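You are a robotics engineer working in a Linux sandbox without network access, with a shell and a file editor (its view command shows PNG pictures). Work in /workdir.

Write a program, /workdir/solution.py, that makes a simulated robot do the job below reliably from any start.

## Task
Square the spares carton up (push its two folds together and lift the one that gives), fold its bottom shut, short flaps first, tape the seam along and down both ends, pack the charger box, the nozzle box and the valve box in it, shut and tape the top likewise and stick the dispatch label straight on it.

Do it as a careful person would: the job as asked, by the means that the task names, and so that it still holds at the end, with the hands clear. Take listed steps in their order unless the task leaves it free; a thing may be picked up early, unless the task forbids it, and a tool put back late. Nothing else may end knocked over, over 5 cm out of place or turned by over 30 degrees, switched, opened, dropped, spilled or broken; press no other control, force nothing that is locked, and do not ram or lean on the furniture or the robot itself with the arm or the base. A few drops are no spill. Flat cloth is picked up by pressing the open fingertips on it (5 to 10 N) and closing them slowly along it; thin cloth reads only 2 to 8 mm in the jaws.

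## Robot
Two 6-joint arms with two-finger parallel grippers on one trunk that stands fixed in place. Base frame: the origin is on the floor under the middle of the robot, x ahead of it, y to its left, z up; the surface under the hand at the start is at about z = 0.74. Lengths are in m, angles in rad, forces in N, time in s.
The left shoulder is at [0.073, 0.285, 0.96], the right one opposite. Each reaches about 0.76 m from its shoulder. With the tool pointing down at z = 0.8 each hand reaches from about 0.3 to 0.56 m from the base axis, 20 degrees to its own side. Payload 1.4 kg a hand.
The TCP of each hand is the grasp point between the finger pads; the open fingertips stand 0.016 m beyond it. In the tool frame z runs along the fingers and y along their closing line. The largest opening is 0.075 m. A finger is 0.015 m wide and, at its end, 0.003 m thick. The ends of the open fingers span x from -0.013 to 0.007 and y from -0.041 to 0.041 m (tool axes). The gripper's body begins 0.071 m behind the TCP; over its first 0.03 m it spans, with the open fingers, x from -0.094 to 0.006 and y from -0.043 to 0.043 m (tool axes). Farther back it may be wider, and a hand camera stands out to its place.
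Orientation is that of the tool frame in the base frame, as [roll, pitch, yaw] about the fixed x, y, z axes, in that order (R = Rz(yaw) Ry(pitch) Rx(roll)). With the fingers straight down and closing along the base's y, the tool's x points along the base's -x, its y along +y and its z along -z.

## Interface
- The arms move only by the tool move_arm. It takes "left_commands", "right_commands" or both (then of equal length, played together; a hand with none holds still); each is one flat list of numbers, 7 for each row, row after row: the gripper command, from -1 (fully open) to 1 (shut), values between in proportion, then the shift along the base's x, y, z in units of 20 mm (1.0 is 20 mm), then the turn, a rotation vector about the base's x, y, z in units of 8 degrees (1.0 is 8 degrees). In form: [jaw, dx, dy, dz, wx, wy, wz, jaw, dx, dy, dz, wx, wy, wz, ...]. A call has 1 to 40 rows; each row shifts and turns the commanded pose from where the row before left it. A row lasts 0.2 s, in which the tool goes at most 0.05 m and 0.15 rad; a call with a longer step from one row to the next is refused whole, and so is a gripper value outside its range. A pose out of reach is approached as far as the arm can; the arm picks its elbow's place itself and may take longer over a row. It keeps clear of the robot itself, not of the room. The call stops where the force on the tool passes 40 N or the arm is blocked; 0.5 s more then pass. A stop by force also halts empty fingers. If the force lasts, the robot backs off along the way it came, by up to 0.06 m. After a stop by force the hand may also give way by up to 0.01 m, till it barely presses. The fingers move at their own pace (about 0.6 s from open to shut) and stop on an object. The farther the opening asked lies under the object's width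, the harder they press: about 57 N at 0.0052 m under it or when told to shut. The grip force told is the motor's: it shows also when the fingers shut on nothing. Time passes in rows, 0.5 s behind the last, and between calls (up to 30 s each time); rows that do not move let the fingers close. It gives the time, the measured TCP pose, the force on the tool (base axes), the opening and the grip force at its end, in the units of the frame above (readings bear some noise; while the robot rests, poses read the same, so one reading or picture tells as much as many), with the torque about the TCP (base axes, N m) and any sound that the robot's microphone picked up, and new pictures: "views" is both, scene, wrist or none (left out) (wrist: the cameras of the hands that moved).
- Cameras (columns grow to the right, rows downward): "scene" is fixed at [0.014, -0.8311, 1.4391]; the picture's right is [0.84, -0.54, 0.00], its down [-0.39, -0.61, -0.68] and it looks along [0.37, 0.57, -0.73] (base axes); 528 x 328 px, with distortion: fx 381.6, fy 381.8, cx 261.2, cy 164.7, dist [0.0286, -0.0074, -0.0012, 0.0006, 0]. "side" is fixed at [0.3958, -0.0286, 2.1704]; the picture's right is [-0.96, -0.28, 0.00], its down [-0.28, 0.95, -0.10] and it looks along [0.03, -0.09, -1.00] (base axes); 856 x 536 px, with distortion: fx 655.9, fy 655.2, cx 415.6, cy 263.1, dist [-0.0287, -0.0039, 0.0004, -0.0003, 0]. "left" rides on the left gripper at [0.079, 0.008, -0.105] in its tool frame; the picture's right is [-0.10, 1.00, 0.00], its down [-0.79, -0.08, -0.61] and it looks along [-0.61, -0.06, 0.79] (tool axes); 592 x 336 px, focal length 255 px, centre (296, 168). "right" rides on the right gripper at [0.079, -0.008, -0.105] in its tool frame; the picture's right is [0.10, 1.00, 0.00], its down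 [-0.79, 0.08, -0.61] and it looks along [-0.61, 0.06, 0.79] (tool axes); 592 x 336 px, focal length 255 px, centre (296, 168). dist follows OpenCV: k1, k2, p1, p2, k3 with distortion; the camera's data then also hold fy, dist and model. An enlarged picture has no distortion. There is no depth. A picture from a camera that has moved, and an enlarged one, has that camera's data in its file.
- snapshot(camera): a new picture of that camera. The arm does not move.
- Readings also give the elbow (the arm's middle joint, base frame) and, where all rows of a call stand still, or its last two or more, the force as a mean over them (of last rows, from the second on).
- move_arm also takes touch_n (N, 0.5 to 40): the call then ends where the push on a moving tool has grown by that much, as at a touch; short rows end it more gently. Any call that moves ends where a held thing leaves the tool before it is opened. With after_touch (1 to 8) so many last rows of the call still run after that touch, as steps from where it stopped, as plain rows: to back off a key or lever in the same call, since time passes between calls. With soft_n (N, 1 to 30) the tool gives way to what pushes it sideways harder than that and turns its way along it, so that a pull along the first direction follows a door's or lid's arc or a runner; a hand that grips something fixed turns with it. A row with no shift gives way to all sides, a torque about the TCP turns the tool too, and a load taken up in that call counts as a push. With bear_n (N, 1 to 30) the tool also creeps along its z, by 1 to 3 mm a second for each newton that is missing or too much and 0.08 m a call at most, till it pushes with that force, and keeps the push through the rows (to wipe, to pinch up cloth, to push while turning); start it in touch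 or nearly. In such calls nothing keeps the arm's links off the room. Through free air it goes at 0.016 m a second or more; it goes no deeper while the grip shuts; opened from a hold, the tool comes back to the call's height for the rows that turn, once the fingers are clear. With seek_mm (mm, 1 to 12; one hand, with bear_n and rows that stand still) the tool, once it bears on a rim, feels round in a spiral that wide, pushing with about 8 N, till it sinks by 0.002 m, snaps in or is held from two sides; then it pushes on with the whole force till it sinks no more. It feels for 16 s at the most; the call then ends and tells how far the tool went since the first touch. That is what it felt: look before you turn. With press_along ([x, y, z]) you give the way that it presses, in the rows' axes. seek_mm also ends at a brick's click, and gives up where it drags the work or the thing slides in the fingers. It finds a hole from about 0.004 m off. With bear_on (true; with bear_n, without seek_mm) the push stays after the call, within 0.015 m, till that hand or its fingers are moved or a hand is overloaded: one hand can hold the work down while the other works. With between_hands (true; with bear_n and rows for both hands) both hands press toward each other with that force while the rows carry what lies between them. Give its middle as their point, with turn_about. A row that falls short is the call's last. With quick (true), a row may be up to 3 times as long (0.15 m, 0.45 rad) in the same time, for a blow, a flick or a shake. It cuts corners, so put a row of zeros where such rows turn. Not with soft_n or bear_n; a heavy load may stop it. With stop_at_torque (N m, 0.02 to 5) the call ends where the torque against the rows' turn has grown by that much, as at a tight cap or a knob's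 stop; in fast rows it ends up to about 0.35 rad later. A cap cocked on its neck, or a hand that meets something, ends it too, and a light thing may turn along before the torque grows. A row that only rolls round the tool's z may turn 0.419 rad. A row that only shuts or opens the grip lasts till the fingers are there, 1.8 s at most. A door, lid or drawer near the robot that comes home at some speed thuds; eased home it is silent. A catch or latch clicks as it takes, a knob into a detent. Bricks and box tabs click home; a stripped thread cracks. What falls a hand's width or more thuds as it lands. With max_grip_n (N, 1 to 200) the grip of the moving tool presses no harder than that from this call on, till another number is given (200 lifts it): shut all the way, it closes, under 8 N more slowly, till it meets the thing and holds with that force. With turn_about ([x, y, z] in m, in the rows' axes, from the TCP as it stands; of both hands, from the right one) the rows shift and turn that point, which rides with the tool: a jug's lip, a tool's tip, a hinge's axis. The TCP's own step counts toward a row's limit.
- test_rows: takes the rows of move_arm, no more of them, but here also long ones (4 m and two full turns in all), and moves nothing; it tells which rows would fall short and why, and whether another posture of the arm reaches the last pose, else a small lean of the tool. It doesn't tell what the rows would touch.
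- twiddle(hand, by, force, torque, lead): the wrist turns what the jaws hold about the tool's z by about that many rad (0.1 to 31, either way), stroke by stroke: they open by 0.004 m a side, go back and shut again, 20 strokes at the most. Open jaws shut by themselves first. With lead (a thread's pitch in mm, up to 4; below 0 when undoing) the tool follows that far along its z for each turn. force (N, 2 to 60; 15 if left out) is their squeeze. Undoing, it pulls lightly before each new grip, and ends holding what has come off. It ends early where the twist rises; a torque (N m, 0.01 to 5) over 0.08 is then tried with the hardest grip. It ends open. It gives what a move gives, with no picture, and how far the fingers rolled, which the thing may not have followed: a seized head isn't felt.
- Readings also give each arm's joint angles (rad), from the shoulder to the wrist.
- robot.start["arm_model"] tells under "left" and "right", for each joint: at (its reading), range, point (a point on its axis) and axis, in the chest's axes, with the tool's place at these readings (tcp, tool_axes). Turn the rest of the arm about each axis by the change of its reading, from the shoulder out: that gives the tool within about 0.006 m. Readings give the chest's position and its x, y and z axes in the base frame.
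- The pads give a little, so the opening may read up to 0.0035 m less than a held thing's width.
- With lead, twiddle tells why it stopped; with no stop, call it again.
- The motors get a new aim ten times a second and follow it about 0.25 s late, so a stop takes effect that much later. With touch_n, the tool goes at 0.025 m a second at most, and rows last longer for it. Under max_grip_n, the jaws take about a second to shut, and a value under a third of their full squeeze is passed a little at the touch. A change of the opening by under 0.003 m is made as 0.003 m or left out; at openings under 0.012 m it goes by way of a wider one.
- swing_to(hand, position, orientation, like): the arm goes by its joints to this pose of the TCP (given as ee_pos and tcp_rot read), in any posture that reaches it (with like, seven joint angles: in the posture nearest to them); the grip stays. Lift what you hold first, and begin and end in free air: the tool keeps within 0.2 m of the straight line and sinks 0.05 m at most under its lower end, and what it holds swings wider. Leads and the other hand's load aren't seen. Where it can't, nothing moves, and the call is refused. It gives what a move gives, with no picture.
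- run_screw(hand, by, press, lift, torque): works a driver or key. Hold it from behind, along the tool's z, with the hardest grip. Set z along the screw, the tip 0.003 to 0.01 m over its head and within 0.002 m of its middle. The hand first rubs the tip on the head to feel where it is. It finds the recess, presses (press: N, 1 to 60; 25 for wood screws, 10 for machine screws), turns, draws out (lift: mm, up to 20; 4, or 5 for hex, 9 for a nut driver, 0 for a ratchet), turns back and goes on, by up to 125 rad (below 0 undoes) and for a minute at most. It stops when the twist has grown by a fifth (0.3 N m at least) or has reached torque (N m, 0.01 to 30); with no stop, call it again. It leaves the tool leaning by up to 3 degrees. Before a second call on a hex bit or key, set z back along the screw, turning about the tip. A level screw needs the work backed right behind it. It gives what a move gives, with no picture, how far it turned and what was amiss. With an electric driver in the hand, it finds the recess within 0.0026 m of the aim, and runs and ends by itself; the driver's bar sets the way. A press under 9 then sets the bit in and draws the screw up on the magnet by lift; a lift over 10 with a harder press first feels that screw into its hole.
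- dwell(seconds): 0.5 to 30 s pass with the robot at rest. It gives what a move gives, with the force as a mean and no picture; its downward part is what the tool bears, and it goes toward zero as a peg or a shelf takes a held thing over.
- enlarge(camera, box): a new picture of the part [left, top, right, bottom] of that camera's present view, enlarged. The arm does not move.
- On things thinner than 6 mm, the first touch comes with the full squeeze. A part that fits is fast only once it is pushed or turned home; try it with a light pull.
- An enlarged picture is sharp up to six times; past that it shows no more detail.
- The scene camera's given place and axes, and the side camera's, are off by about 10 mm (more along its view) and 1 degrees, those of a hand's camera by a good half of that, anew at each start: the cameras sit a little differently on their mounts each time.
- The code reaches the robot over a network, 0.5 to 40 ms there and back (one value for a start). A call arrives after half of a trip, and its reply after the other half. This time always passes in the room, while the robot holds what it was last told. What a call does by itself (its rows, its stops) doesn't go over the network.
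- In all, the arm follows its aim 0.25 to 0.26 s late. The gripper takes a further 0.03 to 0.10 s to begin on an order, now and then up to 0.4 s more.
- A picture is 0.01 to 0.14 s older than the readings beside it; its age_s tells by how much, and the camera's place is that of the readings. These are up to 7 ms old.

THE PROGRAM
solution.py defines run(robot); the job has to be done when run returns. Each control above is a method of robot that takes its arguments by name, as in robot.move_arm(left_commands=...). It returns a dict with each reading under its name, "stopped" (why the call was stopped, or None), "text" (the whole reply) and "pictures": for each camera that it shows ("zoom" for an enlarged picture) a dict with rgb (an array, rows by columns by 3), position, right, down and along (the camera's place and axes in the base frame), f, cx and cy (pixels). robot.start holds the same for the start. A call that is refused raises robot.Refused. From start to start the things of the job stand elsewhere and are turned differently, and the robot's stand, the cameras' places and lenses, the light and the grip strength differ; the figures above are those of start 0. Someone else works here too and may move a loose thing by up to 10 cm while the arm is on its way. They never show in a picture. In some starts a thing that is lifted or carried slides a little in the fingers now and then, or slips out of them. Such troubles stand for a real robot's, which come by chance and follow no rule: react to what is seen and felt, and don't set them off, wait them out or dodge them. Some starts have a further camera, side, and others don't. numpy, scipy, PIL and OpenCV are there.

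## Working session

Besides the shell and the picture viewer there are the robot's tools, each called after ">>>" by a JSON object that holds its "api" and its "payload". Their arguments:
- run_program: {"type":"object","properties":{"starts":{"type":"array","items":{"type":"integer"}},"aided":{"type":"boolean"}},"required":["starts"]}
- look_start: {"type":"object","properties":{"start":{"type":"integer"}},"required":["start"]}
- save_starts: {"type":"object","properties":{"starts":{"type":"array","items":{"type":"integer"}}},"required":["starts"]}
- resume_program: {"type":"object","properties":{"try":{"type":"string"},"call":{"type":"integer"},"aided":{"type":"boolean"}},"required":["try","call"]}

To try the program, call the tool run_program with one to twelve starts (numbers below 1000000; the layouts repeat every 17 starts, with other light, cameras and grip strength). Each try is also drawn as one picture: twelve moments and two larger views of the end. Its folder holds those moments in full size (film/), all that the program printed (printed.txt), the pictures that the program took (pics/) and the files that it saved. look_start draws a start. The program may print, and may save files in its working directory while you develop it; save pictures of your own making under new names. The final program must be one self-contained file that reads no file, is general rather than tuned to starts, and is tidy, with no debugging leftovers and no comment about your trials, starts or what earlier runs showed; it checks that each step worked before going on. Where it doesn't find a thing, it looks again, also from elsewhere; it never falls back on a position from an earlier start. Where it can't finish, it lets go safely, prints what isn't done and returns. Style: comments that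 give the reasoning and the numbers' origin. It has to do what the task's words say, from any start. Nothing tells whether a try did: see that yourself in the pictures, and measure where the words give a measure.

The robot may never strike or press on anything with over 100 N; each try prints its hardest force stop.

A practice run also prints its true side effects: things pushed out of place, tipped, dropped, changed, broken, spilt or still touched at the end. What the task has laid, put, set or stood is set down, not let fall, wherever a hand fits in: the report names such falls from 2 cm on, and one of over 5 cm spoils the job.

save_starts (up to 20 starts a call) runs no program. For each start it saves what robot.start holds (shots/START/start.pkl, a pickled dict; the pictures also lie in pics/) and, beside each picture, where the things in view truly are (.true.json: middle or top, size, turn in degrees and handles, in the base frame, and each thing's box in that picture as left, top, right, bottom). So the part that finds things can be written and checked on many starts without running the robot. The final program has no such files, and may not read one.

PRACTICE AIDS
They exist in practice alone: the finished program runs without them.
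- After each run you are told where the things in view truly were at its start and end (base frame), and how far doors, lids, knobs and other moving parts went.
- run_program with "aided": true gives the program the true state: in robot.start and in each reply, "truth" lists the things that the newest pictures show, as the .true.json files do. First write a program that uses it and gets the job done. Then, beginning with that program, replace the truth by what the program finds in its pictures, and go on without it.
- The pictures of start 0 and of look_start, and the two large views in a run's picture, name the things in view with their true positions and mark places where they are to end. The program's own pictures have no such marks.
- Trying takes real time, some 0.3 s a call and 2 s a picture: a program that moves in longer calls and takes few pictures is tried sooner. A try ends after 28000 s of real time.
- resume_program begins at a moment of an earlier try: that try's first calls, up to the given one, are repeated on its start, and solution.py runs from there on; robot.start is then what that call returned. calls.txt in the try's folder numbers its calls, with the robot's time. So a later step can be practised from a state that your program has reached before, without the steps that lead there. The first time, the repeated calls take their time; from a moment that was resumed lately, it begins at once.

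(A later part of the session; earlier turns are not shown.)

View /workdir/pics/a.png

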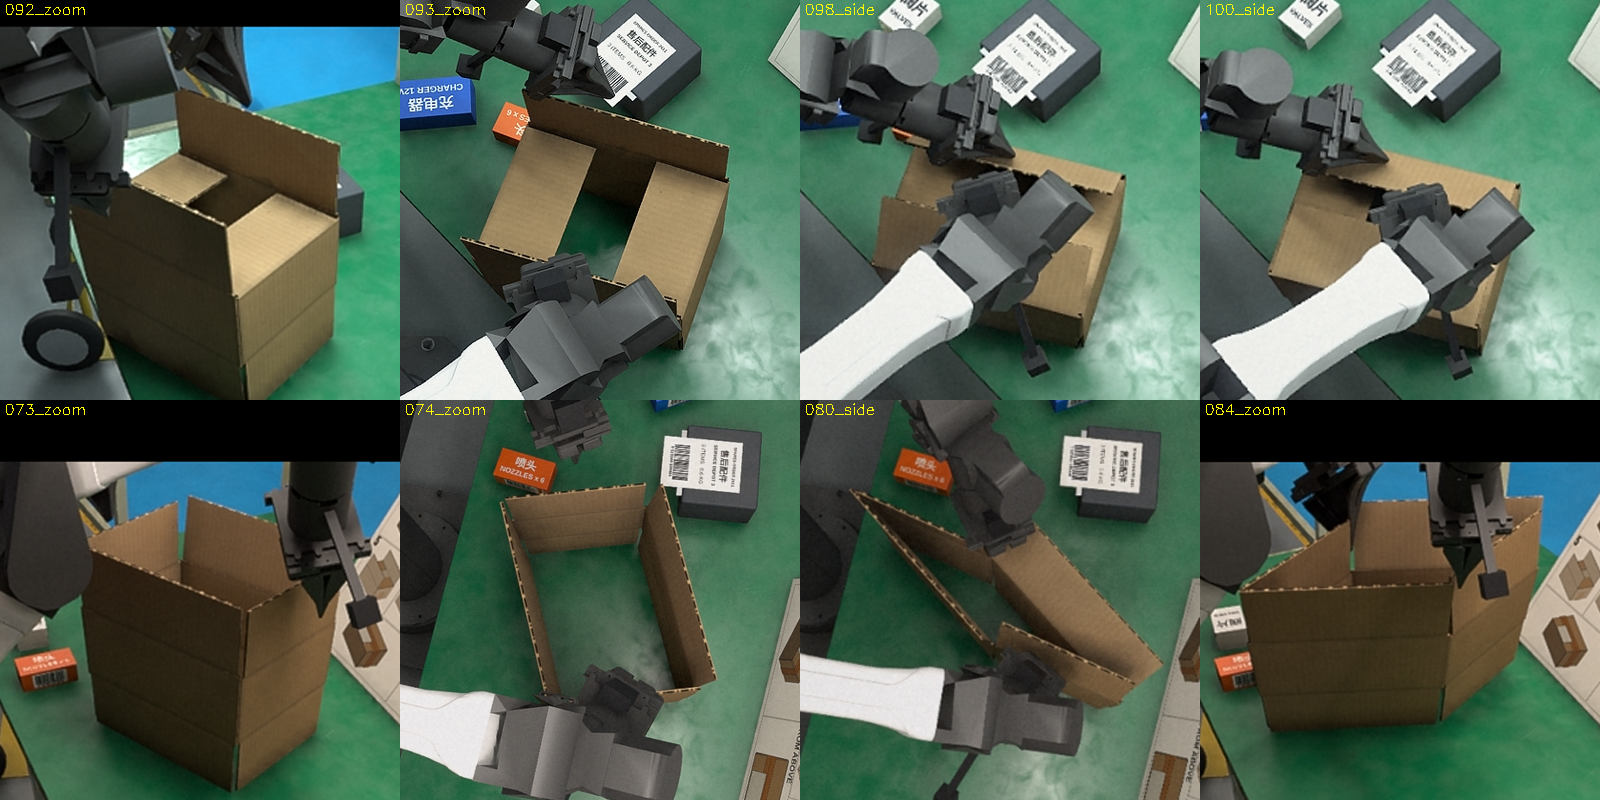

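```bash
cd /workdir; cat src/c_vision.py src/d_things.py
```

```text
# ---------------------------------------------------------------------------------------------
# Seeing: models made of convex parts are laid over the pictures, and fitted by their outlines
# ---------------------------------------------------------------------------------------------

FIXED_SPREAD = np.repeat([0.012, 0.018], 3)     # a fixed camera is off by about 10 mm and 1 degree
# Hue (degrees), saturation and brightness of each paint. Glare pales a colour but keeps its hue.
PAINTS = {"card": ((23, 52), (0.17, 2), 0.10), "table": ((95, 182), (0.10, 2), 0.05),
          "blue": ((209, 245), (0.24, 2), 0.20), "orange": ((6, 27), (0.30, 2), 0.20),
          "red": ((-25, 12), (0.28, 2), 0.15), "roll": ((22, 46), (0.36, 2), 0.12),
          "white": ((-999, 999), (-1, 0.19), 0.50)}


def ramp(value, at, width):
    return np.clip((value - at) / width + 0.5, 0, 1)


def sample(image, uv, outside=0.0):
    return map_coordinates(image, [uv[..., 1], uv[..., 0]], order=1, cval=outside)


class View:
    """One picture (without distortion), and the posture that the robot had in it."""

    def __init__(self, camera, picture, arms, errors):
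        self.camera, self.arms, self.errors = camera, arms, errors
        self.rgb = np.asarray(picture["rgb"], np.uint8)
        self.size = np.array(self.rgb.shape[1::-1])
        self.f, self.middle = picture["f"], vec(picture["cx"], picture["cy"])
        self.postures = {name: (arm.q, arm.width) for name, arm in arms.items()}
        self.place = np.array(picture["position"], float)
        self.axes = Rotation.from_matrix(np.column_stack([picture[k] for k in ("right", "down", "along")])).as_matrix()
        if camera in arms:      # a hand's camera is kept in tool axes
            p, R = arms[camera].chain(arms[camera].q)[:2]
            self.place, self.axes = (self.place - p) @ R, R.T @ self.axes
        self.maps, self.screens = {}, []        # screens: the other things, which may hide what is sought

    def pose(self, error=None):
        e = self.errors[self.camera] if error is None else error
        place, axes = self.place + e[-6:-3], matrix(e[-3:]) @ self.axes
        if self.camera in self.arms:
            p, R, _ = self.arms[self.camera].true(self.postures[self.camera][0], e)
            return p + R @ place, R @ axes
        return place, axes

    def project(self, points, pose=None):
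        place, axes = pose or self.pose()
        local = (points - place) @ axes
        return self.middle + self.f * local[..., :2] / np.maximum(local[..., 2:], 1e-3)

    def paint(self, name):
        """How much each pixel looks like this paint, 0 to 1; "thing" is all that is not table."""
        if name == "thing":
            return 1 - self.paint("table")
        if name not in self.maps:
            hue, saturation, value = cv2.split(cv2.cvtColor(cv2.GaussianBlur(self.rgb / np.float32(255), (0, 0), 0.7), cv2.COLOR_RGB2HSV))
            hue = (hue + 60) % 360 - 60
            (h0, h1), (s0, s1), v0 = PAINTS[name]
            self.maps[name] = (ramp(hue, h0, 6) * ramp(hue, h1, -6) * ramp(saturation, s0, 0.08)
                               * ramp(saturation, s1, -0.08) * ramp(value, v0, 0.08))
        return self.maps[name]

    def sees(self, points, border=4):
        """Which points lie in the picture with nothing in front of them."""
        place, axes = pose = self.pose()
        if "robot" not in self.maps:
            u, v = np.meshgrid(*[np.arange(2, n + 4, 4) for n in self.size])
            rays = unit(np.dstack([(np.dstack([u, v]) - self.middle) / self.f, np.ones(u.shape)]) @ axes.T)
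            spheres = np.vstack([self.arms[name].spheres(q, width, False) for name, (q, width) in self.postures.items()]
                                + [beads((-0.04, 0, 0.75), (-0.04, 0, 1.5), 0.05, 0.05, 14)])
            depth = np.full(u.shape, 9.0)
            for centre, radius in zip(spheres[:, :3] - place, spheres[:, 3] + 0.002):
                if norm(centre) > radius + 0.03:    # nearer than that is the camera's own stalk
                    depth[rays @ centre > np.sqrt(centre @ centre - radius ** 2)] = norm(centre) - radius
            if self.camera in self.arms:            # the rail of the fingers crosses the bottom of a hand's picture
                depth[(v > 252) & (np.abs(u - self.middle[0]) < 200)] = 0
            self.maps["robot"] = depth
        uv = self.project(points, pose)
        cell = (np.clip(uv, 0, self.size - 1) // 4).astype(int)
        seen = ((uv > border) & (uv < self.size - 1 - border)).all(-1) & (self.maps["robot"][cell[..., 1], cell[..., 0]] > norm(points - place))
        return seen & ~np.any([block.hides(place, points) for block in self.screens], axis=0)

    def outline(self, parts):
        """Points along the visible outlines of parts [(corners, paint)], about 7 pixels apart.
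        Each is a mix of two corners (a row of weights), with its outward direction and its paint."""
        place, _ = pose = self.pose()
        corners = np.vstack([c for c, _ in parts])
        cones, weights, normals, paints, first = [], [], [], [], 0
        for points, paint in parts:
            # The faces of the hull of a part and the camera that meet at the camera graze the part's outline.
            hull = ConvexHull(np.vstack([points, place]), qhull_options="QJ")
            grazing = (hull.simplices == len(points)).any(1)
            cones.append((hull.equations[grazing, :3], paint))
            for (i, j, _), normal in zip(np.sort(hull.simplices[grazing]), cones[-1][0]):
                count = min(int(self.f * norm(unit(points[i] - place) - unit(points[j] - place)) / 7 + 0.5), 30)
                mix = np.zeros((count, len(corners)))
                mix[:, first + i] = (np.arange(count) + 0.5) / max(count, 1)
                mix[:, first + j] = 1 - mix[:, first + i]
                weights += [mix]
                normals += [normal] * count
                paints += [paint] * count
            first += len(points)
        weights, normals, paints = np.vstack(weights), np.reshape(normals, (-1, 3)), np.array(paints, str)
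        points = weights @ corners
        keep = self.sees(points)
        for pixels in (1.5, 4):     # no other part of the same paint may lie just outside
            rays = unit(points - place) + normals * pixels / self.f
            for planes, paint in cones:
                keep &= ~((rays @ planes.T < 0).all(1) & (paints == paint))
        return weights[keep], normals[keep], paints[keep]

    def edges(self, uv, outward, paints, reach):
        """Seek the end of the paint within reach pixels of each point; gives how far out it lies, and whether it was found."""
        span = int(reach.max(initial=0)) + 4
        steps = np.arange(-span, span + 1)
        line = uv[:, None] + steps[:, None] * outward[:, None]
        amount = np.zeros(line.shape[:2])
        for paint in set(paints):
            amount[paints == paint] = sample(self.paint(paint), line[paints == paint], np.nan)
        inside = (amount[:, :-6] + amount[:, 1:-5] + amount[:, 2:-4]) / 3
        outside = (amount[:, 4:-2] + amount[:, 5:-1] + amount[:, 6:]) / 3
        drop, far = np.nan_to_num(inside - outside), np.abs(steps[3:-3]) / reach[:, None]
        best = np.argmax(np.where(far <= 1, drop - 0.3 * far, -9), 1)
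        found, offset = drop[np.arange(len(uv)), best] > 0.5, steps[3:-3][best].astype(float)
        # Finer than a pixel: the colour's share of the inside colour, summed across the edge.
        for _ in range(2):
            line = uv[:, None] + (offset[:, None] + np.arange(-2.5, 2.6, 0.5))[..., None] * outward[:, None]
            colour = np.stack([sample(self.rgb[..., k].astype(np.float32), line) for k in range(3)], -1)
            colour = colour - 0.8 * colour.mean(-1, keepdims=True)      # shadows hug edges, so brightness counts little
            colour = colour - colour[:, -2:].mean(1, keepdims=True)
            step = colour[:, :2].mean(1, keepdims=True)
            share = np.clip((colour * step).sum(-1) / ((step ** 2).sum(-1) + 1), 0, 1)
            offset += np.clip(share[:, 2:-2].sum(1) * 0.5 - 1.75, -1, 1)
        return offset, found


class Fit(dict):
    """Fitted values by name. Of the outline's points, seen are in view and count lie on an edge; support is their share."""
    support, count, seen = 0.0, 0, 0

    def merit(self):
        return self.support * min(self.count, 150)


def fit(views, model, guess, spread, reaches=(0.02, 0.012, 0.006, 0.004, 0.003)):
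    """Fit the values named in spread so that the outlines of model(values) lie on edges in all views.
    A camera's name among them stands for that camera's errors. Each round seeks edges within its reach (m)."""
    sizes = [np.size(s) for s in spread.values()]
    names, scale = np.repeat(list(spread), sizes), np.hstack(list(spread.values()))

    def unpack(x):
        changes = np.split(x * scale, np.cumsum(sizes)[:-1])
        return Fit(guess, **{k: guess[k] + d.reshape(np.shape(guess[k])) for k, d in zip(spread, changes)})

    def corners(values):
        return np.vstack([c for c, _ in model(values)])

    cameras = {view.camera for view in views}
    x = np.zeros(len(scale))
    for reach in reaches:
        values = unpack(x)
        parts, now = model(values), corners(values)
        nudged = [unpack(x + 0.01 * e) for e in np.eye(len(x))]
        moved = [None if name in cameras else corners(v) for name, v in zip(names, nudged)]
        rows, misses, ranges, seen = [np.zeros((0, len(x)))], [[]], [[]], 0
        for view in views:
            if view.camera in spread:
                view.errors[view.camera][:] = values[view.camera]
            pose = view.pose()
            weights, normals, paints = view.outline(parts)
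            uv, outward = view.project(weights @ now, pose), unit((normals @ pose[1])[:, :2])
            pixels = np.clip(reach * view.f / norm(weights @ now - pose[0]), 2.5, 50)
            offset, found = view.edges(uv, outward, paints, pixels)
            weights, outward, uv, seen = weights[found], outward[found], uv[found], seen + len(found)
            row = np.zeros((len(uv), len(x)))
            for i, name in enumerate(names):
                if name == view.camera:
                    row[:, i] = ((view.project(weights @ now, view.pose(nudged[i][name])) - uv) * outward).sum(1) / 0.01
                elif name not in cameras:
                    row[:, i] = ((view.project(weights @ moved[i], pose) - uv) * outward).sum(1) / 0.01
            rows.append(row), misses.append(offset[found]), ranges.append(pixels[found])
        J, miss, slack = np.vstack(rows), np.hstack(misses), np.hstack(ranges) / 4
        step = np.zeros(len(x))
        for widen in (4, 2, 1, 1):
            # Points far off count less. Neighbours share their errors, so one counts as 3 pixels unsure.
            weight = 1 / (9 + slack ** 2) / (1 + ((miss - J @ step) / (slack * widen)) ** 2)
            step = np.linalg.solve(J.T @ (J * weight[:, None]) + np.eye(len(x)), J.T @ (miss * weight) - x)
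        x = x + step
    result = unpack(x)
    result.count = int((np.abs(miss - J @ step) < np.maximum(2 * slack, 1.5)).sum())
    result.support, result.seen = result.count / max(seen, 1), seen
    for camera in cameras & set(spread):
        views[0].errors[camera][:] = result[camera]
    return result


def search(views, model, guess, span, twist, step=0.012):
    """The x, y and yaw within span and twist of guess at which the model's paint best fills its outline and ends there."""
    parts, middle = model(guess), vec(guess["x"], guess["y"], 0)
    shifts = np.stack(np.meshgrid(*[np.arange(-span, span + 1e-6, step)] * 2, [0]), -1).reshape(-1, 1, 3)
    turns = np.arange(-twist, twist + 1, 5)
    scores = np.zeros((len(turns), len(shifts)))
    for view in views:
        weights, normals, paints = (a[::2] for a in view.outline(parts))
        points, pose = weights @ np.vstack([c for c, _ in parts]) - middle, view.pose()
        for i, angle in enumerate(turns):
            for out in vec(-2, -0.8, 0.8, 2) * step:
                uv = view.project(middle + shifts + (points + out * normals) @ turn(Z, angle).T, pose)
                for paint in set(paints):
                    scores[i] -= np.sign(out) * sample(view.paint(paint), uv[:, paints == paint], 0.3).sum(1) / max(len(points), 20)
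    i, j = np.unravel_index(scores.argmax(), scores.shape)
    return dict(guess, x=guess["x"] + shifts[j, 0, 0], y=guess["y"] + shifts[j, 0, 1], yaw=guess["yaw"] + turns[i])


CELL = 0.004
PLAN = np.stack(np.meshgrid(np.arange(0.05, 0.95, CELL), np.arange(-0.95, 0.6, CELL), indexing="ij"), -1)


def plan_view(views, paint, height):
    """A map of the table from above: how much of the paint the views show on a level plane, and how many see each cell."""
    points = np.dstack([PLAN, np.full(PLAN.shape[:2], height)])
    total, count = np.zeros((2,) + PLAN.shape[:2])
    for view in views:
        # Grazing views smear tall things far across the plane.
        seen = view.sees(points) & (unit(points - view.pose()[0])[..., 2] < -0.4)
        total[seen] += sample(view.paint(paint), view.project(points[seen]))
        count += seen
    return total / np.maximum(count, 1), count


def rectangles(views, paint, height, size, rim=0.012, allowed=True, wanted=3):
    """The best places [(score, x, y, yaw)] for a level rectangle of this paint, with none of it on a rim round it."""
    amount, count = plan_view(views, paint, height)
    evidence = np.float32((2 * amount - 1) * (count > 0))
    reach = int((norm(size) / 2 + 1.5 * rim) / CELL)
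    offsets = np.stack(np.meshgrid(*[np.arange(-reach, reach + 1) * CELL] * 2, indexing="ij"), -1)
    yaws, scores = np.arange(-180, 0, 6), []
    for yaw in yaws:
        beyond = (np.abs(offsets @ turn(Z, yaw)[:2, :2]) - np.divide(size, 2)).max(-1)
        inner, outer = beyond < 0, (beyond >= 0) & (beyond < rim)
        scores.append(cv2.filter2D(evidence, -1, np.float32(0.6 * inner / inner.sum() - 0.4 * outer / outer.sum()), borderType=cv2.BORDER_CONSTANT))
    best, which = np.where(allowed, np.max(scores, 0), -1), np.argmax(scores, 0)
    found = []
    for _ in range(wanted):
        cell = np.unravel_index(best.argmax(), best.shape)
        found.append((best[cell], *PLAN[cell], yaws[which[cell]]))
        best[norm(PLAN - PLAN[cell]) < min(size)] = -1
    return found


# ---------------------------------------------------------------------------------------------
# The things of the job, with their sizes as measured
# ---------------------------------------------------------------------------------------------

LENGTH, WIDTH, BOARD, FLAP = 0.24, 0.17, 0.0035, 0.087      # inside length and width of the carton
SHORT_WALL, LONG_WALL = 0.093, 0.101                        # the long flaps hinge one board higher
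FLAPS = ("left end", "right end", "near", "far")                 # two short flaps, then two long ones


class Carton:
    """The carton from its values: x, y, yaw, shear (the angle at its left fold) and the upper flaps' angles.

    u runs along its length to the robot's right, w across it away from the robot. It may be "lying" on a
    long wall with the bottom flaps toward the robot, or stand on "flaps", or on its "base" when that is shut.
    Own axes: u, across, and along the tube toward the upper flaps. Flaps stand at 0 and are shut at 90."""

    def __init__(self, values):
        self.values = values
        self.yaw, self.shear, self.rests = values["yaw"], values["shear"], values["rests"]
        self.u = heading(self.yaw)
        self.w = np.cross(Z, self.u)
        if self.rests == "lying":
            self.axes, height = np.column_stack([self.u, Z, -self.w]), BOARD + WIDTH / 2 * sin(self.shear)
        else:
            self.axes, height = np.column_stack([self.u, self.w, Z]), LONG_WALL / 2 + (FLAP if self.rests == "flaps" else BOARD / 2)
        self.centre = vec(values["x"], values["y"], TABLE + height)
        self.top = self.centre + Z * (LONG_WALL + BOARD) / 2        # the middle of the shut top

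    def wall(self, name):
        """A wall's middle, its direction along, its inward normal, its length and its height."""
        u, v, n = self.axes.T
        slant = u * cos(self.shear) + v * sin(self.shear)
        sign = -1 if name in FLAPS[::2] else 1
        if name in FLAPS[:2]:
            inward = -sign * np.cross(slant, n)
            return self.centre + sign * u * LENGTH / 2 - inward * BOARD / 2, slant, inward, WIDTH, SHORT_WALL
        return self.centre + sign * (slant * WIDTH / 2 + v * BOARD / 2), u, -sign * v, LENGTH, LONG_WALL

    def flap(self, name, angle=None, end=1):
        """A flap's hinge, its direction from the hinge to its edge, and the normal along which it is folded."""
        middle, _, inward, _, height = self.wall(name)
        n, a = self.axes[:, 2] * end, self.values[name] if angle is None else angle
        return middle + n * height / 2, n * cos(a) + inward * sin(a), inward * cos(a) - n * sin(a)

    def blocks(self, *without):
        """Its walls and flaps, but for these upper flaps."""
        blocks = []
        for name in FLAPS:
            middle, along, inward, length, height = self.wall(name)
            blocks.append(Block(middle, np.column_stack([along, self.axes[:, 2], inward]), (length, height, BOARD)))
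            for end, angle in ((1, None), (-1, 90 if self.rests == "base" else 0))[name in without:]:
                hinge, out, normal = self.flap(name, angle, end)
                blocks.append(Block(hinge + out * FLAP / 2, np.column_stack([along, out, normal]), (length - 0.004, FLAP, BOARD)))
        return blocks

    def points(self):
        """Points 3 cm apart all over its boards."""
        return np.vstack([block.spheres(0.02)[:, :3] for block in self.blocks()] + [block.corners() for block in self.blocks()])

    def but(self, **changes):
        return Carton(dict(self.values, **changes))


def carton_model(values):
    return [(block.corners(), "card") for block in Carton(values).blocks()]


def flat_carton(x, y, yaw):
    return dict(dict.fromkeys(FLAPS, 0.0), x=x, y=y, yaw=yaw, shear=2.2, rests="lying")


def placed(values, offset, size):
    """A block that stands on the table, offset (along, across) from the place in values."""
    axes = turn(Z, values["yaw"])
    return Block(vec(values["x"], values["y"], values.get("floor", TABLE) + size[2] / 2) + axes @ vec(*offset, 0), axes, size)


def top_face(block):
    return block.corners()[1::2]


BOXES = {"charger box": ((0.105, 0.055, 0.040), "blue"), "nozzle box": ((0.085, 0.045, 0.032), "orange"),
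         "valve box": ((0.070, 0.050, 0.036), "white")}
LABEL, FEEDER, FEEDER_BACK = (0.114, 0.076), (0.118, 0.120, 0.075), 0.026   # the label's yaw points from its barcode to the feeder's back
LEAFLET = vec(0.193, 0.42, 0.265)                                           # a tent, its yaw from its front to its back


def box_model(values):
    size, paint = BOXES[values["name"]]
    block = placed(values, (0, 0), size)
    # A white box's sides look dark in the shade, so only its top counts as white.
    return [(block.corners(), "thing"), (top_face(block) if paint == "white" else block.corners(), paint)]


def feeder_model(values):
    return [(placed(values, (FEEDER_BACK, 0), FEEDER).corners(), "thing"), (top_face(placed(values, (0, 0), (*LABEL, FEEDER[2]))), "white"),
            (top_face(placed(values, (0, 0), (*LABEL, FEEDER[2]))), "thing")]


def leaflet_front(values):
    depth, width, height = LEAFLET
    axes = turn(Z, values["yaw"]) @ turn(Y, np.degrees(np.arctan2(depth / 2, height)))
    return Block(placed(values, (-depth / 4, 0), LEAFLET).centre, axes, (0.002, width, np.hypot(depth / 2, height)))


def leaflet_model(values):
    return [(leaflet_front(values).corners(), "white")]


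# The tape gun's own axes: forward along the handle, toward the side that leads when taping, and along the roll.
# It lies on the table with the third pointing down.
HANDLE = Block((-0.095, 0.0175, 0), np.eye(3), (0.126, 0.022, 0.027))
ROLL, ROLL_RADIUS, HUB_RADIUS, GUN_HALF = vec(0.031, -0.007, 0), 0.054, 0.036, 0.029
ROLLER, ROLLER_RADIUS = vec(0.136, 0.053, 0), 0.012
CIRCLE = np.array([heading(a) for a in range(0, 360, 15)])
GUN_SPHERES = np.vstack([beads((-0.148, 0.0175, 0), (-0.04, 0.0175, 0), 0.017, 0.017, 7),
                         [[*(ROLL + 0.03 * c + Z * z), 0.025] for c in CIRCLE[::3] for z in (-0.006, 0.006)],
                         beads(ROLLER - Z * 0.018, ROLLER + Z * 0.018, 0.012, 0.012, 3),
                         beads((0.11, 0.035, -0.015), (0.11, 0.035, 0.015), 0.015, 0.015, 2), [[-0.04, -0.022, 0.018, 0.016]]])


def gun_parts(origin, axes, hub=True):
    """The handle, the roll, and the hub that shows on one face of the roll."""
    parts = [(HANDLE.corners(), "red"), (np.vstack([ROLL + ROLL_RADIUS * CIRCLE + Z * z for z in (-0.025, 0.025)]), "roll")]
    parts += [(ROLL + HUB_RADIUS * CIRCLE - Z * 0.025, "red")] * hub
    return [(origin + corners @ axes.T, paint) for corners, paint in parts]


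def lying_gun(values):
    return vec(values["x"], values["y"], TABLE + GUN_HALF), frame(-Z, heading(values["yaw"]))


def gun_model(values):
    return gun_parts(*lying_gun(values))


MODELS = dict(dict.fromkeys(BOXES, box_model), feeder=feeder_model, leaflet=leaflet_model, gun=gun_model, carton=carton_model)


def obstacle(name, values):
    """The blocks that the arms have to keep clear of."""
    if name == "carton":
        return Carton(values).blocks()
    if name == "leaflet":
        return [leaflet_front(values), placed(values, (LEAFLET[0] / 4, 0), LEAFLET * vec(0.5, 1, 1))]
    if name == "feeder":
        return [placed(values, (FEEDER_BACK, 0), FEEDER), Block(vec(values["x"], values["y"], TABLE + FEEDER[2]), turn(Z, values["yaw"]), (*LABEL, 0.002))]
    if name == "gun":
        return [placed(values, (-0.095, -0.0175), (0.126, 0.024, 0.045)), placed(values, (0.02, 0.007), (0.135, 0.11, 0.058)),
                placed(values, (0.115, -0.04), (0.07, 0.05, 0.058))]
    return [placed(values, (0, 0), BOXES[name][0])]
```

```bash
cd /workdir; cat src/e_look.py
```

```text
# ---------------------------------------------------------------------------------------------
# Keeping track of the bench
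# ---------------------------------------------------------------------------------------------

PARKED = vec(-0.3, -1.0, 2.2, 1.3, 1.57, 0)     # drawn back over its own mount, out of the fixed cameras' way
BODY = [Block((-0.04, 0, 1.1), np.eye(3), (0.16, 0.16, 0.9)), Block((0.055, 0, 0.87), np.eye(3), (0.23, 0.91, 0.05))]   # pole and plate
# Till the bench has been seen, the arms stay above anything low on it, and off its far part where tall things stand.
UNSEEN = [Block((0.5, 0, TABLE), np.eye(3), (0.6, 2, 0.2)), Block((0.9, 0, 0.8), np.eye(3), (0.72, 2, 0.6))]
NEAR_SPREAD = dict(x=0.02, y=0.02, yaw=8)
LOOSE = ("gun", *BOXES)


class Bench:
    """The robot, its cameras, and where everything is believed to be."""

    def __init__(self, robot):
        self.rig = Rig(robot)
        self.arms = self.rig.arms
        pictures = robot.start["pictures"]
        self.errors = {name: self.arms[name].error if name in HANDS else np.zeros(6) for name in pictures}
        self.first = {name: View(name, picture, self.arms, self.errors) for name, picture in pictures.items()}
        self.things, self.unseen = {}, UNSEEN
        self.table_edge = None

    def blocks(self, *without):
        return BODY + self.unseen + [b for name, values in self.things.items() if name not in without for b in obstacle(name, values)]

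    def travel(self, hand, goal, *without, **options):
        self.rig.travel(hand, goal, self.blocks(*without), **options)

    def park(self, *hands):
        for hand in hands:
            if norm(self.arms[hand].aim - PARKED) > 0.1:
                self.travel(hand, PARKED)

    def room(self, points, *without):
        """The least gap from each set of points to the things on the bench."""
        spheres = np.concatenate([points, 0 * points[..., :1]], -1)
        return np.min([block.gap(spheres).min(-1) for block in self.blocks(*without)], axis=0)

    def eases(self, hand, ways, *without, touched=(), beside=None):
        """How well a hand can take each of these waypoints: 1 with 0.3 rad and 15 mm to spare, below 0 not at all.
        Its fingertips may touch the blocks in touched; the other hand takes the waypoints in beside meanwhile."""
        arm, other = self.arms[hand], self.arms[HANDS[hand == "left"]]
        q, spare = map(np.array, zip(*map(arm.joints, ways)))
        ease = arm.ease(q, spare) / 0.3
        gap = self.rig.clearance(hand, q, self.blocks(*without), ways[0].jaw, touched)
        if beside:
            facing = other.spheres(np.array([other.joints(way)[0] for way in beside]), beside[0].jaw)
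            gap = np.minimum(gap, sphere_gap(arm.spheres(q, ways[0].jaw), facing))
        return np.minimum(np.minimum(ease, gap / 0.015), 1) - 3 * (ease < -0.3)

    def comfort(self, *arguments, **options):
        return self.eases(*arguments, **options).min()

    def plan_turns(self, hand, path, options, cartons, beside=None):
        """Tool axes for each waypoint of path(axes), from the options [(cost, axes)], so that the hand has room beside
        the carton (as it is at each waypoint) and turns little. Gives them, and the least ease on the way."""
        costs, axes = map(np.array, zip(*options))
        paths = [path([R] * len(cartons)) for R in axes]
        apart = np.arccos(np.clip((np.einsum("aij,bij->ab", axes, axes) - 1) / 2, -1, 1))
        total, eases, before = np.zeros(len(axes)), [], []
        for i, carton in enumerate(cartons):
            eases.append(self.eases(hand, [p[i] for p in paths], "carton", touched=carton.blocks(), beside=beside and beside[i:i + 1]))
            through = total + 0.5 * apart + 3 * apart ** 2
            before.append(through.argmin(1))
            total = through.min(1) + costs + (1 - eases[-1]) ** 2
        chosen = [total.argmin()]
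        for links in before[:0:-1]:
            chosen.insert(0, links[chosen[0]])
        return axes[chosen], min(ease[i] for ease, i in zip(eases, chosen))

    @staticmethod
    def choose(score, options):
        """Of the options (each with its cost first), the one that scores best after its cost, and its score."""
        best, best_score, best_net = None, -np.inf, -np.inf
        for cost, *option in sorted(options, key=lambda o: o[0]):
            if 1 - cost <= best_net:
                break
            value = score(*option)
            if value - cost > best_net:
                best, best_score, best_net = option, value, value - cost
        return best, best_score

    def snap(self, hand):
        """A picture from a hand's camera. It is older than its readings, so the arm has to be at rest."""
        for _ in range(3):
            before = self.arms[hand].q
            picture = self.rig.call("snapshot", camera=hand)["pictures"][hand]
            if np.abs(self.arms[hand].q - before).max() < 0.002:
                break
            self.rig.call("dwell", seconds=0.5)
        return View(hand, picture, self.arms, self.errors)

    def zooms(self, point, radius):
        """Enlarged pictures round a point, from each fixed camera that has it in view."""
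        views = []
        for name, view in self.first.items():
            uv = view.project(point)
            if name not in HANDS and ((uv > 0) & (uv < view.size)).all():
                half = min(view.f * radius / norm(point - view.place) / view.size[1], 0.5) * view.size
                uv = np.clip(uv, half, view.size - half)
                reply = self.rig.call("enlarge", camera=name, box=[int(v) for v in (*(uv - half), *(uv + half))])
                views.append(View(name, reply["pictures"]["zoom"], self.arms, self.errors))
        return views

    def vantages(self, hand, target, distances, heights=(45, 60, 78)):
        """Free postures in which the hand's camera has the target in the upper part of its picture, above the fingers."""
        arm, camera = self.arms[hand], self.first[hand]
        postures = []
        for distance in distances:
            for height in heights:
                for around in range(0, 360, 20):
                    sight = heading(around) * cos(height) - Z * sin(height)
                    for roll in range(-90, 91, 30):
                        R = frame(sight, heading(around - 90)) @ turn(Z, roll) @ turn(X, -8) @ camera.axes.T
                        q, spare = arm.joints(Way(target - sight * distance - R @ camera.place, R))
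                        if arm.ease(q, spare) > 0.1 and abs(q[0]) < 1.5:
                            postures.append(q)
        postures = np.reshape(postures, (-1, 6))
        postures = postures[self.rig.clearance(hand, postures, self.blocks()) > 0.035]
        if not len(postures):
            raise Trouble(f"the {hand} hand finds no place to look from")
        return postures

    def look(self, hand, target, distance=0.3, count=1, heights=(45, 60, 78)):
        """Pictures of the target from count places: the handiest one, and then others well apart from it."""
        arm = self.arms[hand]
        postures = self.vantages(hand, target, (distance, distance * 1.25), heights)
        p, R, _ = arm.true(postures)
        sights = unit(target - p - R @ self.first[hand].place)
        views, cost = [], np.zeros(len(postures))
        for _ in range(count):
            best = np.argmin(cost + norm(postures - arm.aim))
            self.travel(hand, postures[best])
            views.append(self.snap(hand))
            cost += 8 * np.maximum(0, 0.6 - norm(sights - sights[best]))
        return views

    def find_flat(self, views):
        """The flat carton: a tan rectangle whose upper layer has its slots 35 mm from the middle, toward the left fold."""
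        size = (LENGTH + WIDTH, LONG_WALL + 2 * FLAP)
        score, x, y, yaw = rectangles(views, "card", TABLE + 0.008, size, 0.03, wanted=1)[0]
        return flat_carton(x, y, yaw) if score > 0.35 else None

    def slots_first(self, views, values):
        """The flat carton's values, turned by half a turn if its slots lie on the other side."""
        carton, dark = Carton(values), []
        for along in (-0.035, 0.035):
            points = carton.centre + Z * 0.006 + np.outer(np.r_[-0.12:-0.06:8j, 0.06:0.12:8j], carton.w) + carton.u * along
            lines = points[:, None] + np.linspace(-0.012, 0.012, 25)[:, None] * carton.u
            shades = np.vstack([sample(np.float32(v.rgb[..., 0]), v.project(lines[v.sees(points)])) for v in views])
            dark.append(np.mean(1 - shades.min(1) / (np.median(shades, axis=1) + 1)))
        return dict(values, yaw=wrap(values["yaw"] + 180 * (dark[1] > dark[0])))

    def calibrate(self):
        """Find the errors of both arms and all cameras, with the flat carton as the target."""
        self.park(*HANDS)
        middle = vec(0.45, -0.2, TABLE)
        views = self.zooms(middle, 1.0)
        carton = self.find_flat(views) or self.find_flat(views + self.look("right", middle, 0.4, 3))
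        if not carton:
            raise Trouble("the flat carton was not found")
        middle = Carton(carton).centre
        self.park(*HANDS)
        views = self.zooms(middle, 0.3)
        for hand in HANDS[::-1]:
            # Twelve postures as unlike as can be show each joint's error to about 2 mm at the fingers.
            postures = self.vantages(hand, middle, (0.28, 0.36, 0.44), (38, 50, 65, 80))
            chosen = [postures[np.argmin(norm(postures - self.arms[hand].aim))]]
            while len(chosen) < 12:
                chosen.append(postures[np.argmax(np.min([norm((postures - q) * vec(2, 1.5, 1, 1, 1, 0.7)) for q in chosen], 0))])
            while chosen:
                self.travel(hand, chosen.pop(np.argmin(norm(chosen - self.arms[hand].aim))))
                views.append(self.snap(hand))
            self.park(hand)
        spread = dict(x=0.03, y=0.03, yaw=6, **{v.camera: ERROR_SPREAD if v.camera in HANDS else FIXED_SPREAD for v in views})
        for reaches in ((0.05, 0.04, 0.025, 0.012), (0.05, 0.025, 0.012, 0.006, 0.004, 0.003)):
            carton = fit(views, carton_model, dict(carton, **{name: 0 * e for name, e in self.errors.items()}), spread, reaches)
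            support, carton = carton.support, self.slots_first(views, flat_carton(carton["x"], carton["y"], carton["yaw"]))
        return (carton, views) if support > 0.7 else (None, views)

    def candidates(self, name, views):
        """Rough places at which a thing may be, from maps of its paint."""
        if name == "leaflet":
            return [search(views[::4], leaflet_model, dict(x=0.8, y=-0.2, yaw=0), 0.22, 35, 0.02)]
        if name == "gun":
            found = rectangles(views, "red", TABLE + 0.038, (0.126, 0.028), wanted=2)
            return [dict(zip("xy", vec(x, y, 0) - frame(-Z, heading(a)) @ HANDLE.centre), yaw=a)
                    for _, x, y, yaw in found for a in (yaw, yaw + 180)]
        if name == "feeder":
            found = rectangles(views, "white", TABLE + FEEDER[2], LABEL, wanted=4)
            return [dict(x=x, y=y, yaw=a) for _, x, y, yaw in found for a in (yaw, yaw + 180)]
        size, paint = BOXES[name]
        found = rectangles(views, paint, TABLE + size[2], size[:2], allowed=self.clear_of(name), wanted=4)
        return [dict(name=name, x=x, y=y, yaw=a) for _, x, y, yaw in found for a in (yaw, yaw + 90)]

    def clear_of(self, name):
        """The cells of the map that lie over the table and under no other thing."""
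        points = np.dstack([PLAN, np.full(PLAN.shape[:2], TABLE + 0.07), np.zeros(PLAN.shape[:2])])
        gaps = [b.gap(points) for other in ("leaflet", "feeder", "gun") if other != name and other in self.things
                for b in obstacle(other, self.things[other])]
        return (np.min(gaps + [PLAN[..., 0] - self.table_edge], 0) > 0.015)

    def find(self, name, views):
        """Find a thing anywhere in these views; None if nothing fits well."""
        for view in views:
            view.screens = BODY
        fits = [fit(views, MODELS[name], guess, NEAR_SPREAD) for guess in self.candidates(name, views)]
        best = max(fits, key=Fit.merit)
        return best if best.support > 0.35 and best.count > 25 else None

    def refit(self, name, views, *variants, **spread):
        """Bring a thing's values up to date, from the last ones or variants of them. If it was moved, it is sought 13 cm round.
        Gives whether it was found."""
        model, spread = MODELS[name], dict(NEAR_SPREAD, **spread)
        guesses = [dict(self.things[name], **variant) for variant in variants or [{}]]
        for view in views:
            view.screens = self.blocks(name)
        best = max((fit(views, model, guess, spread) for guess in guesses), key=Fit.merit)
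        if best.support < 0.6 and best.seen > 20:
            best = max([best] + [fit(views, model, search(views, model, guess, 0.13, 40), spread) for guess in guesses], key=Fit.merit)
        if best.support > 0.4 and best.count > 20:
            self.things[name] = best
        return self.things[name] is best

    def centre(self, name):
        return np.mean([block.centre for block in obstacle(name, self.things[name])], axis=0)

    def glance(self, target, *hands):
        """A last look before a touch, from where the hands are: has somebody moved the target or a thing near it?
        Small changes of the target are taken over."""
        views = [self.snap(hand) for hand in hands] + self.zooms(self.centre(target), 0.3)
        near = [name for name in self.things if name in LOOSE and norm(self.centre(name) - self.centre(target)) < 0.45]
        for name in dict.fromkeys([target] + near):
            before = self.things[name]
            self.refit(name, views)
            after, self.things[name] = self.things[name], self.things[name] if name == target else before
            if np.hypot(after["x"] - before["x"], after["y"] - before["y"]) > 0.015 or abs(after["yaw"] - before["yaw"]) > 12:
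                self.things[name] = after
                raise Trouble(f"the {name} was moved")

    def refresh(self, *names):
        """Look for these things anew, each with the hand on its side."""
        for hand in HANDS:
            own = [name for name in names if (name == "gun") == (hand == "right")]
            for count in (2, 3):
                if own:
                    middle = np.mean([self.centre(name) for name in own], axis=0)
                    views = self.look(hand, middle, 0.32, count) + self.zooms(middle, 0.3)
                    own = [name for name in own if not self.refit(name, views)]
            for name in own:
                self.things[name] = self.find(name, views) or self.things[name]

    def back_off(self):
        """After a mishap: both hands let go, draw back along their fingers and park."""
        for hand, arm in self.arms.items():
            with suppress(Trouble):
                self.rig.restart()
                self.rig.grip(hand, OPEN if arm.holds() else arm.jaw)
                arm.let_go()
                self.rig.move(speed=0.06, **{hand: arm.here().back(0.04).shifted(Z * 0.015)})
        for hand in HANDS * 2:
            with suppress(Trouble):
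                self.park(hand)

    def survey(self):
        """Calibrate, then find the table's edge and everything on the table."""
        for _ in range(3):      # a poor fit means that the carton was moved meanwhile
            carton, views = self.calibrate()
            if carton:
                break
        else:
            raise Trouble("the cameras could not be calibrated")
        self.things["carton"] = carton
        for view in views:
            view.maps.pop("robot", None)
        middle = Carton(carton).centre
        views = views[::2] + self.zooms(middle, 1.0)
        covered = (plan_view(views, "table", TABLE)[0] + plan_view(views, "card", TABLE)[0])[:, np.abs(PLAN[0, :, 1] - middle[1]) < 0.45]
        self.table_edge = PLAN[np.argmax(np.median(covered, axis=1) > 0.6), 0, 0]
        for hand, names, spots in (("right", ("leaflet", "gun"), [(0.45, -0.6), (0.65, -0.3)]),
                                   ("left", ("feeder", *BOXES), [(0.35, 0.12), (0.55, 0.15)])):
            for count in (1, 3):
                missing = [name for name in names if name not in self.things]
                if missing:
                    views += [v for spot in spots for v in self.look(hand, vec(*spot, TABLE), 0.36, count)]
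                for name in missing:
                    found = self.find(name, views)
                    if found:
                        self.things[name] = found
            self.park(hand)
        missing = [name for name in MODELS if name not in self.things]
        if missing:
            raise Trouble("not found: " + ", ".join(missing))
        self.unseen = []
```

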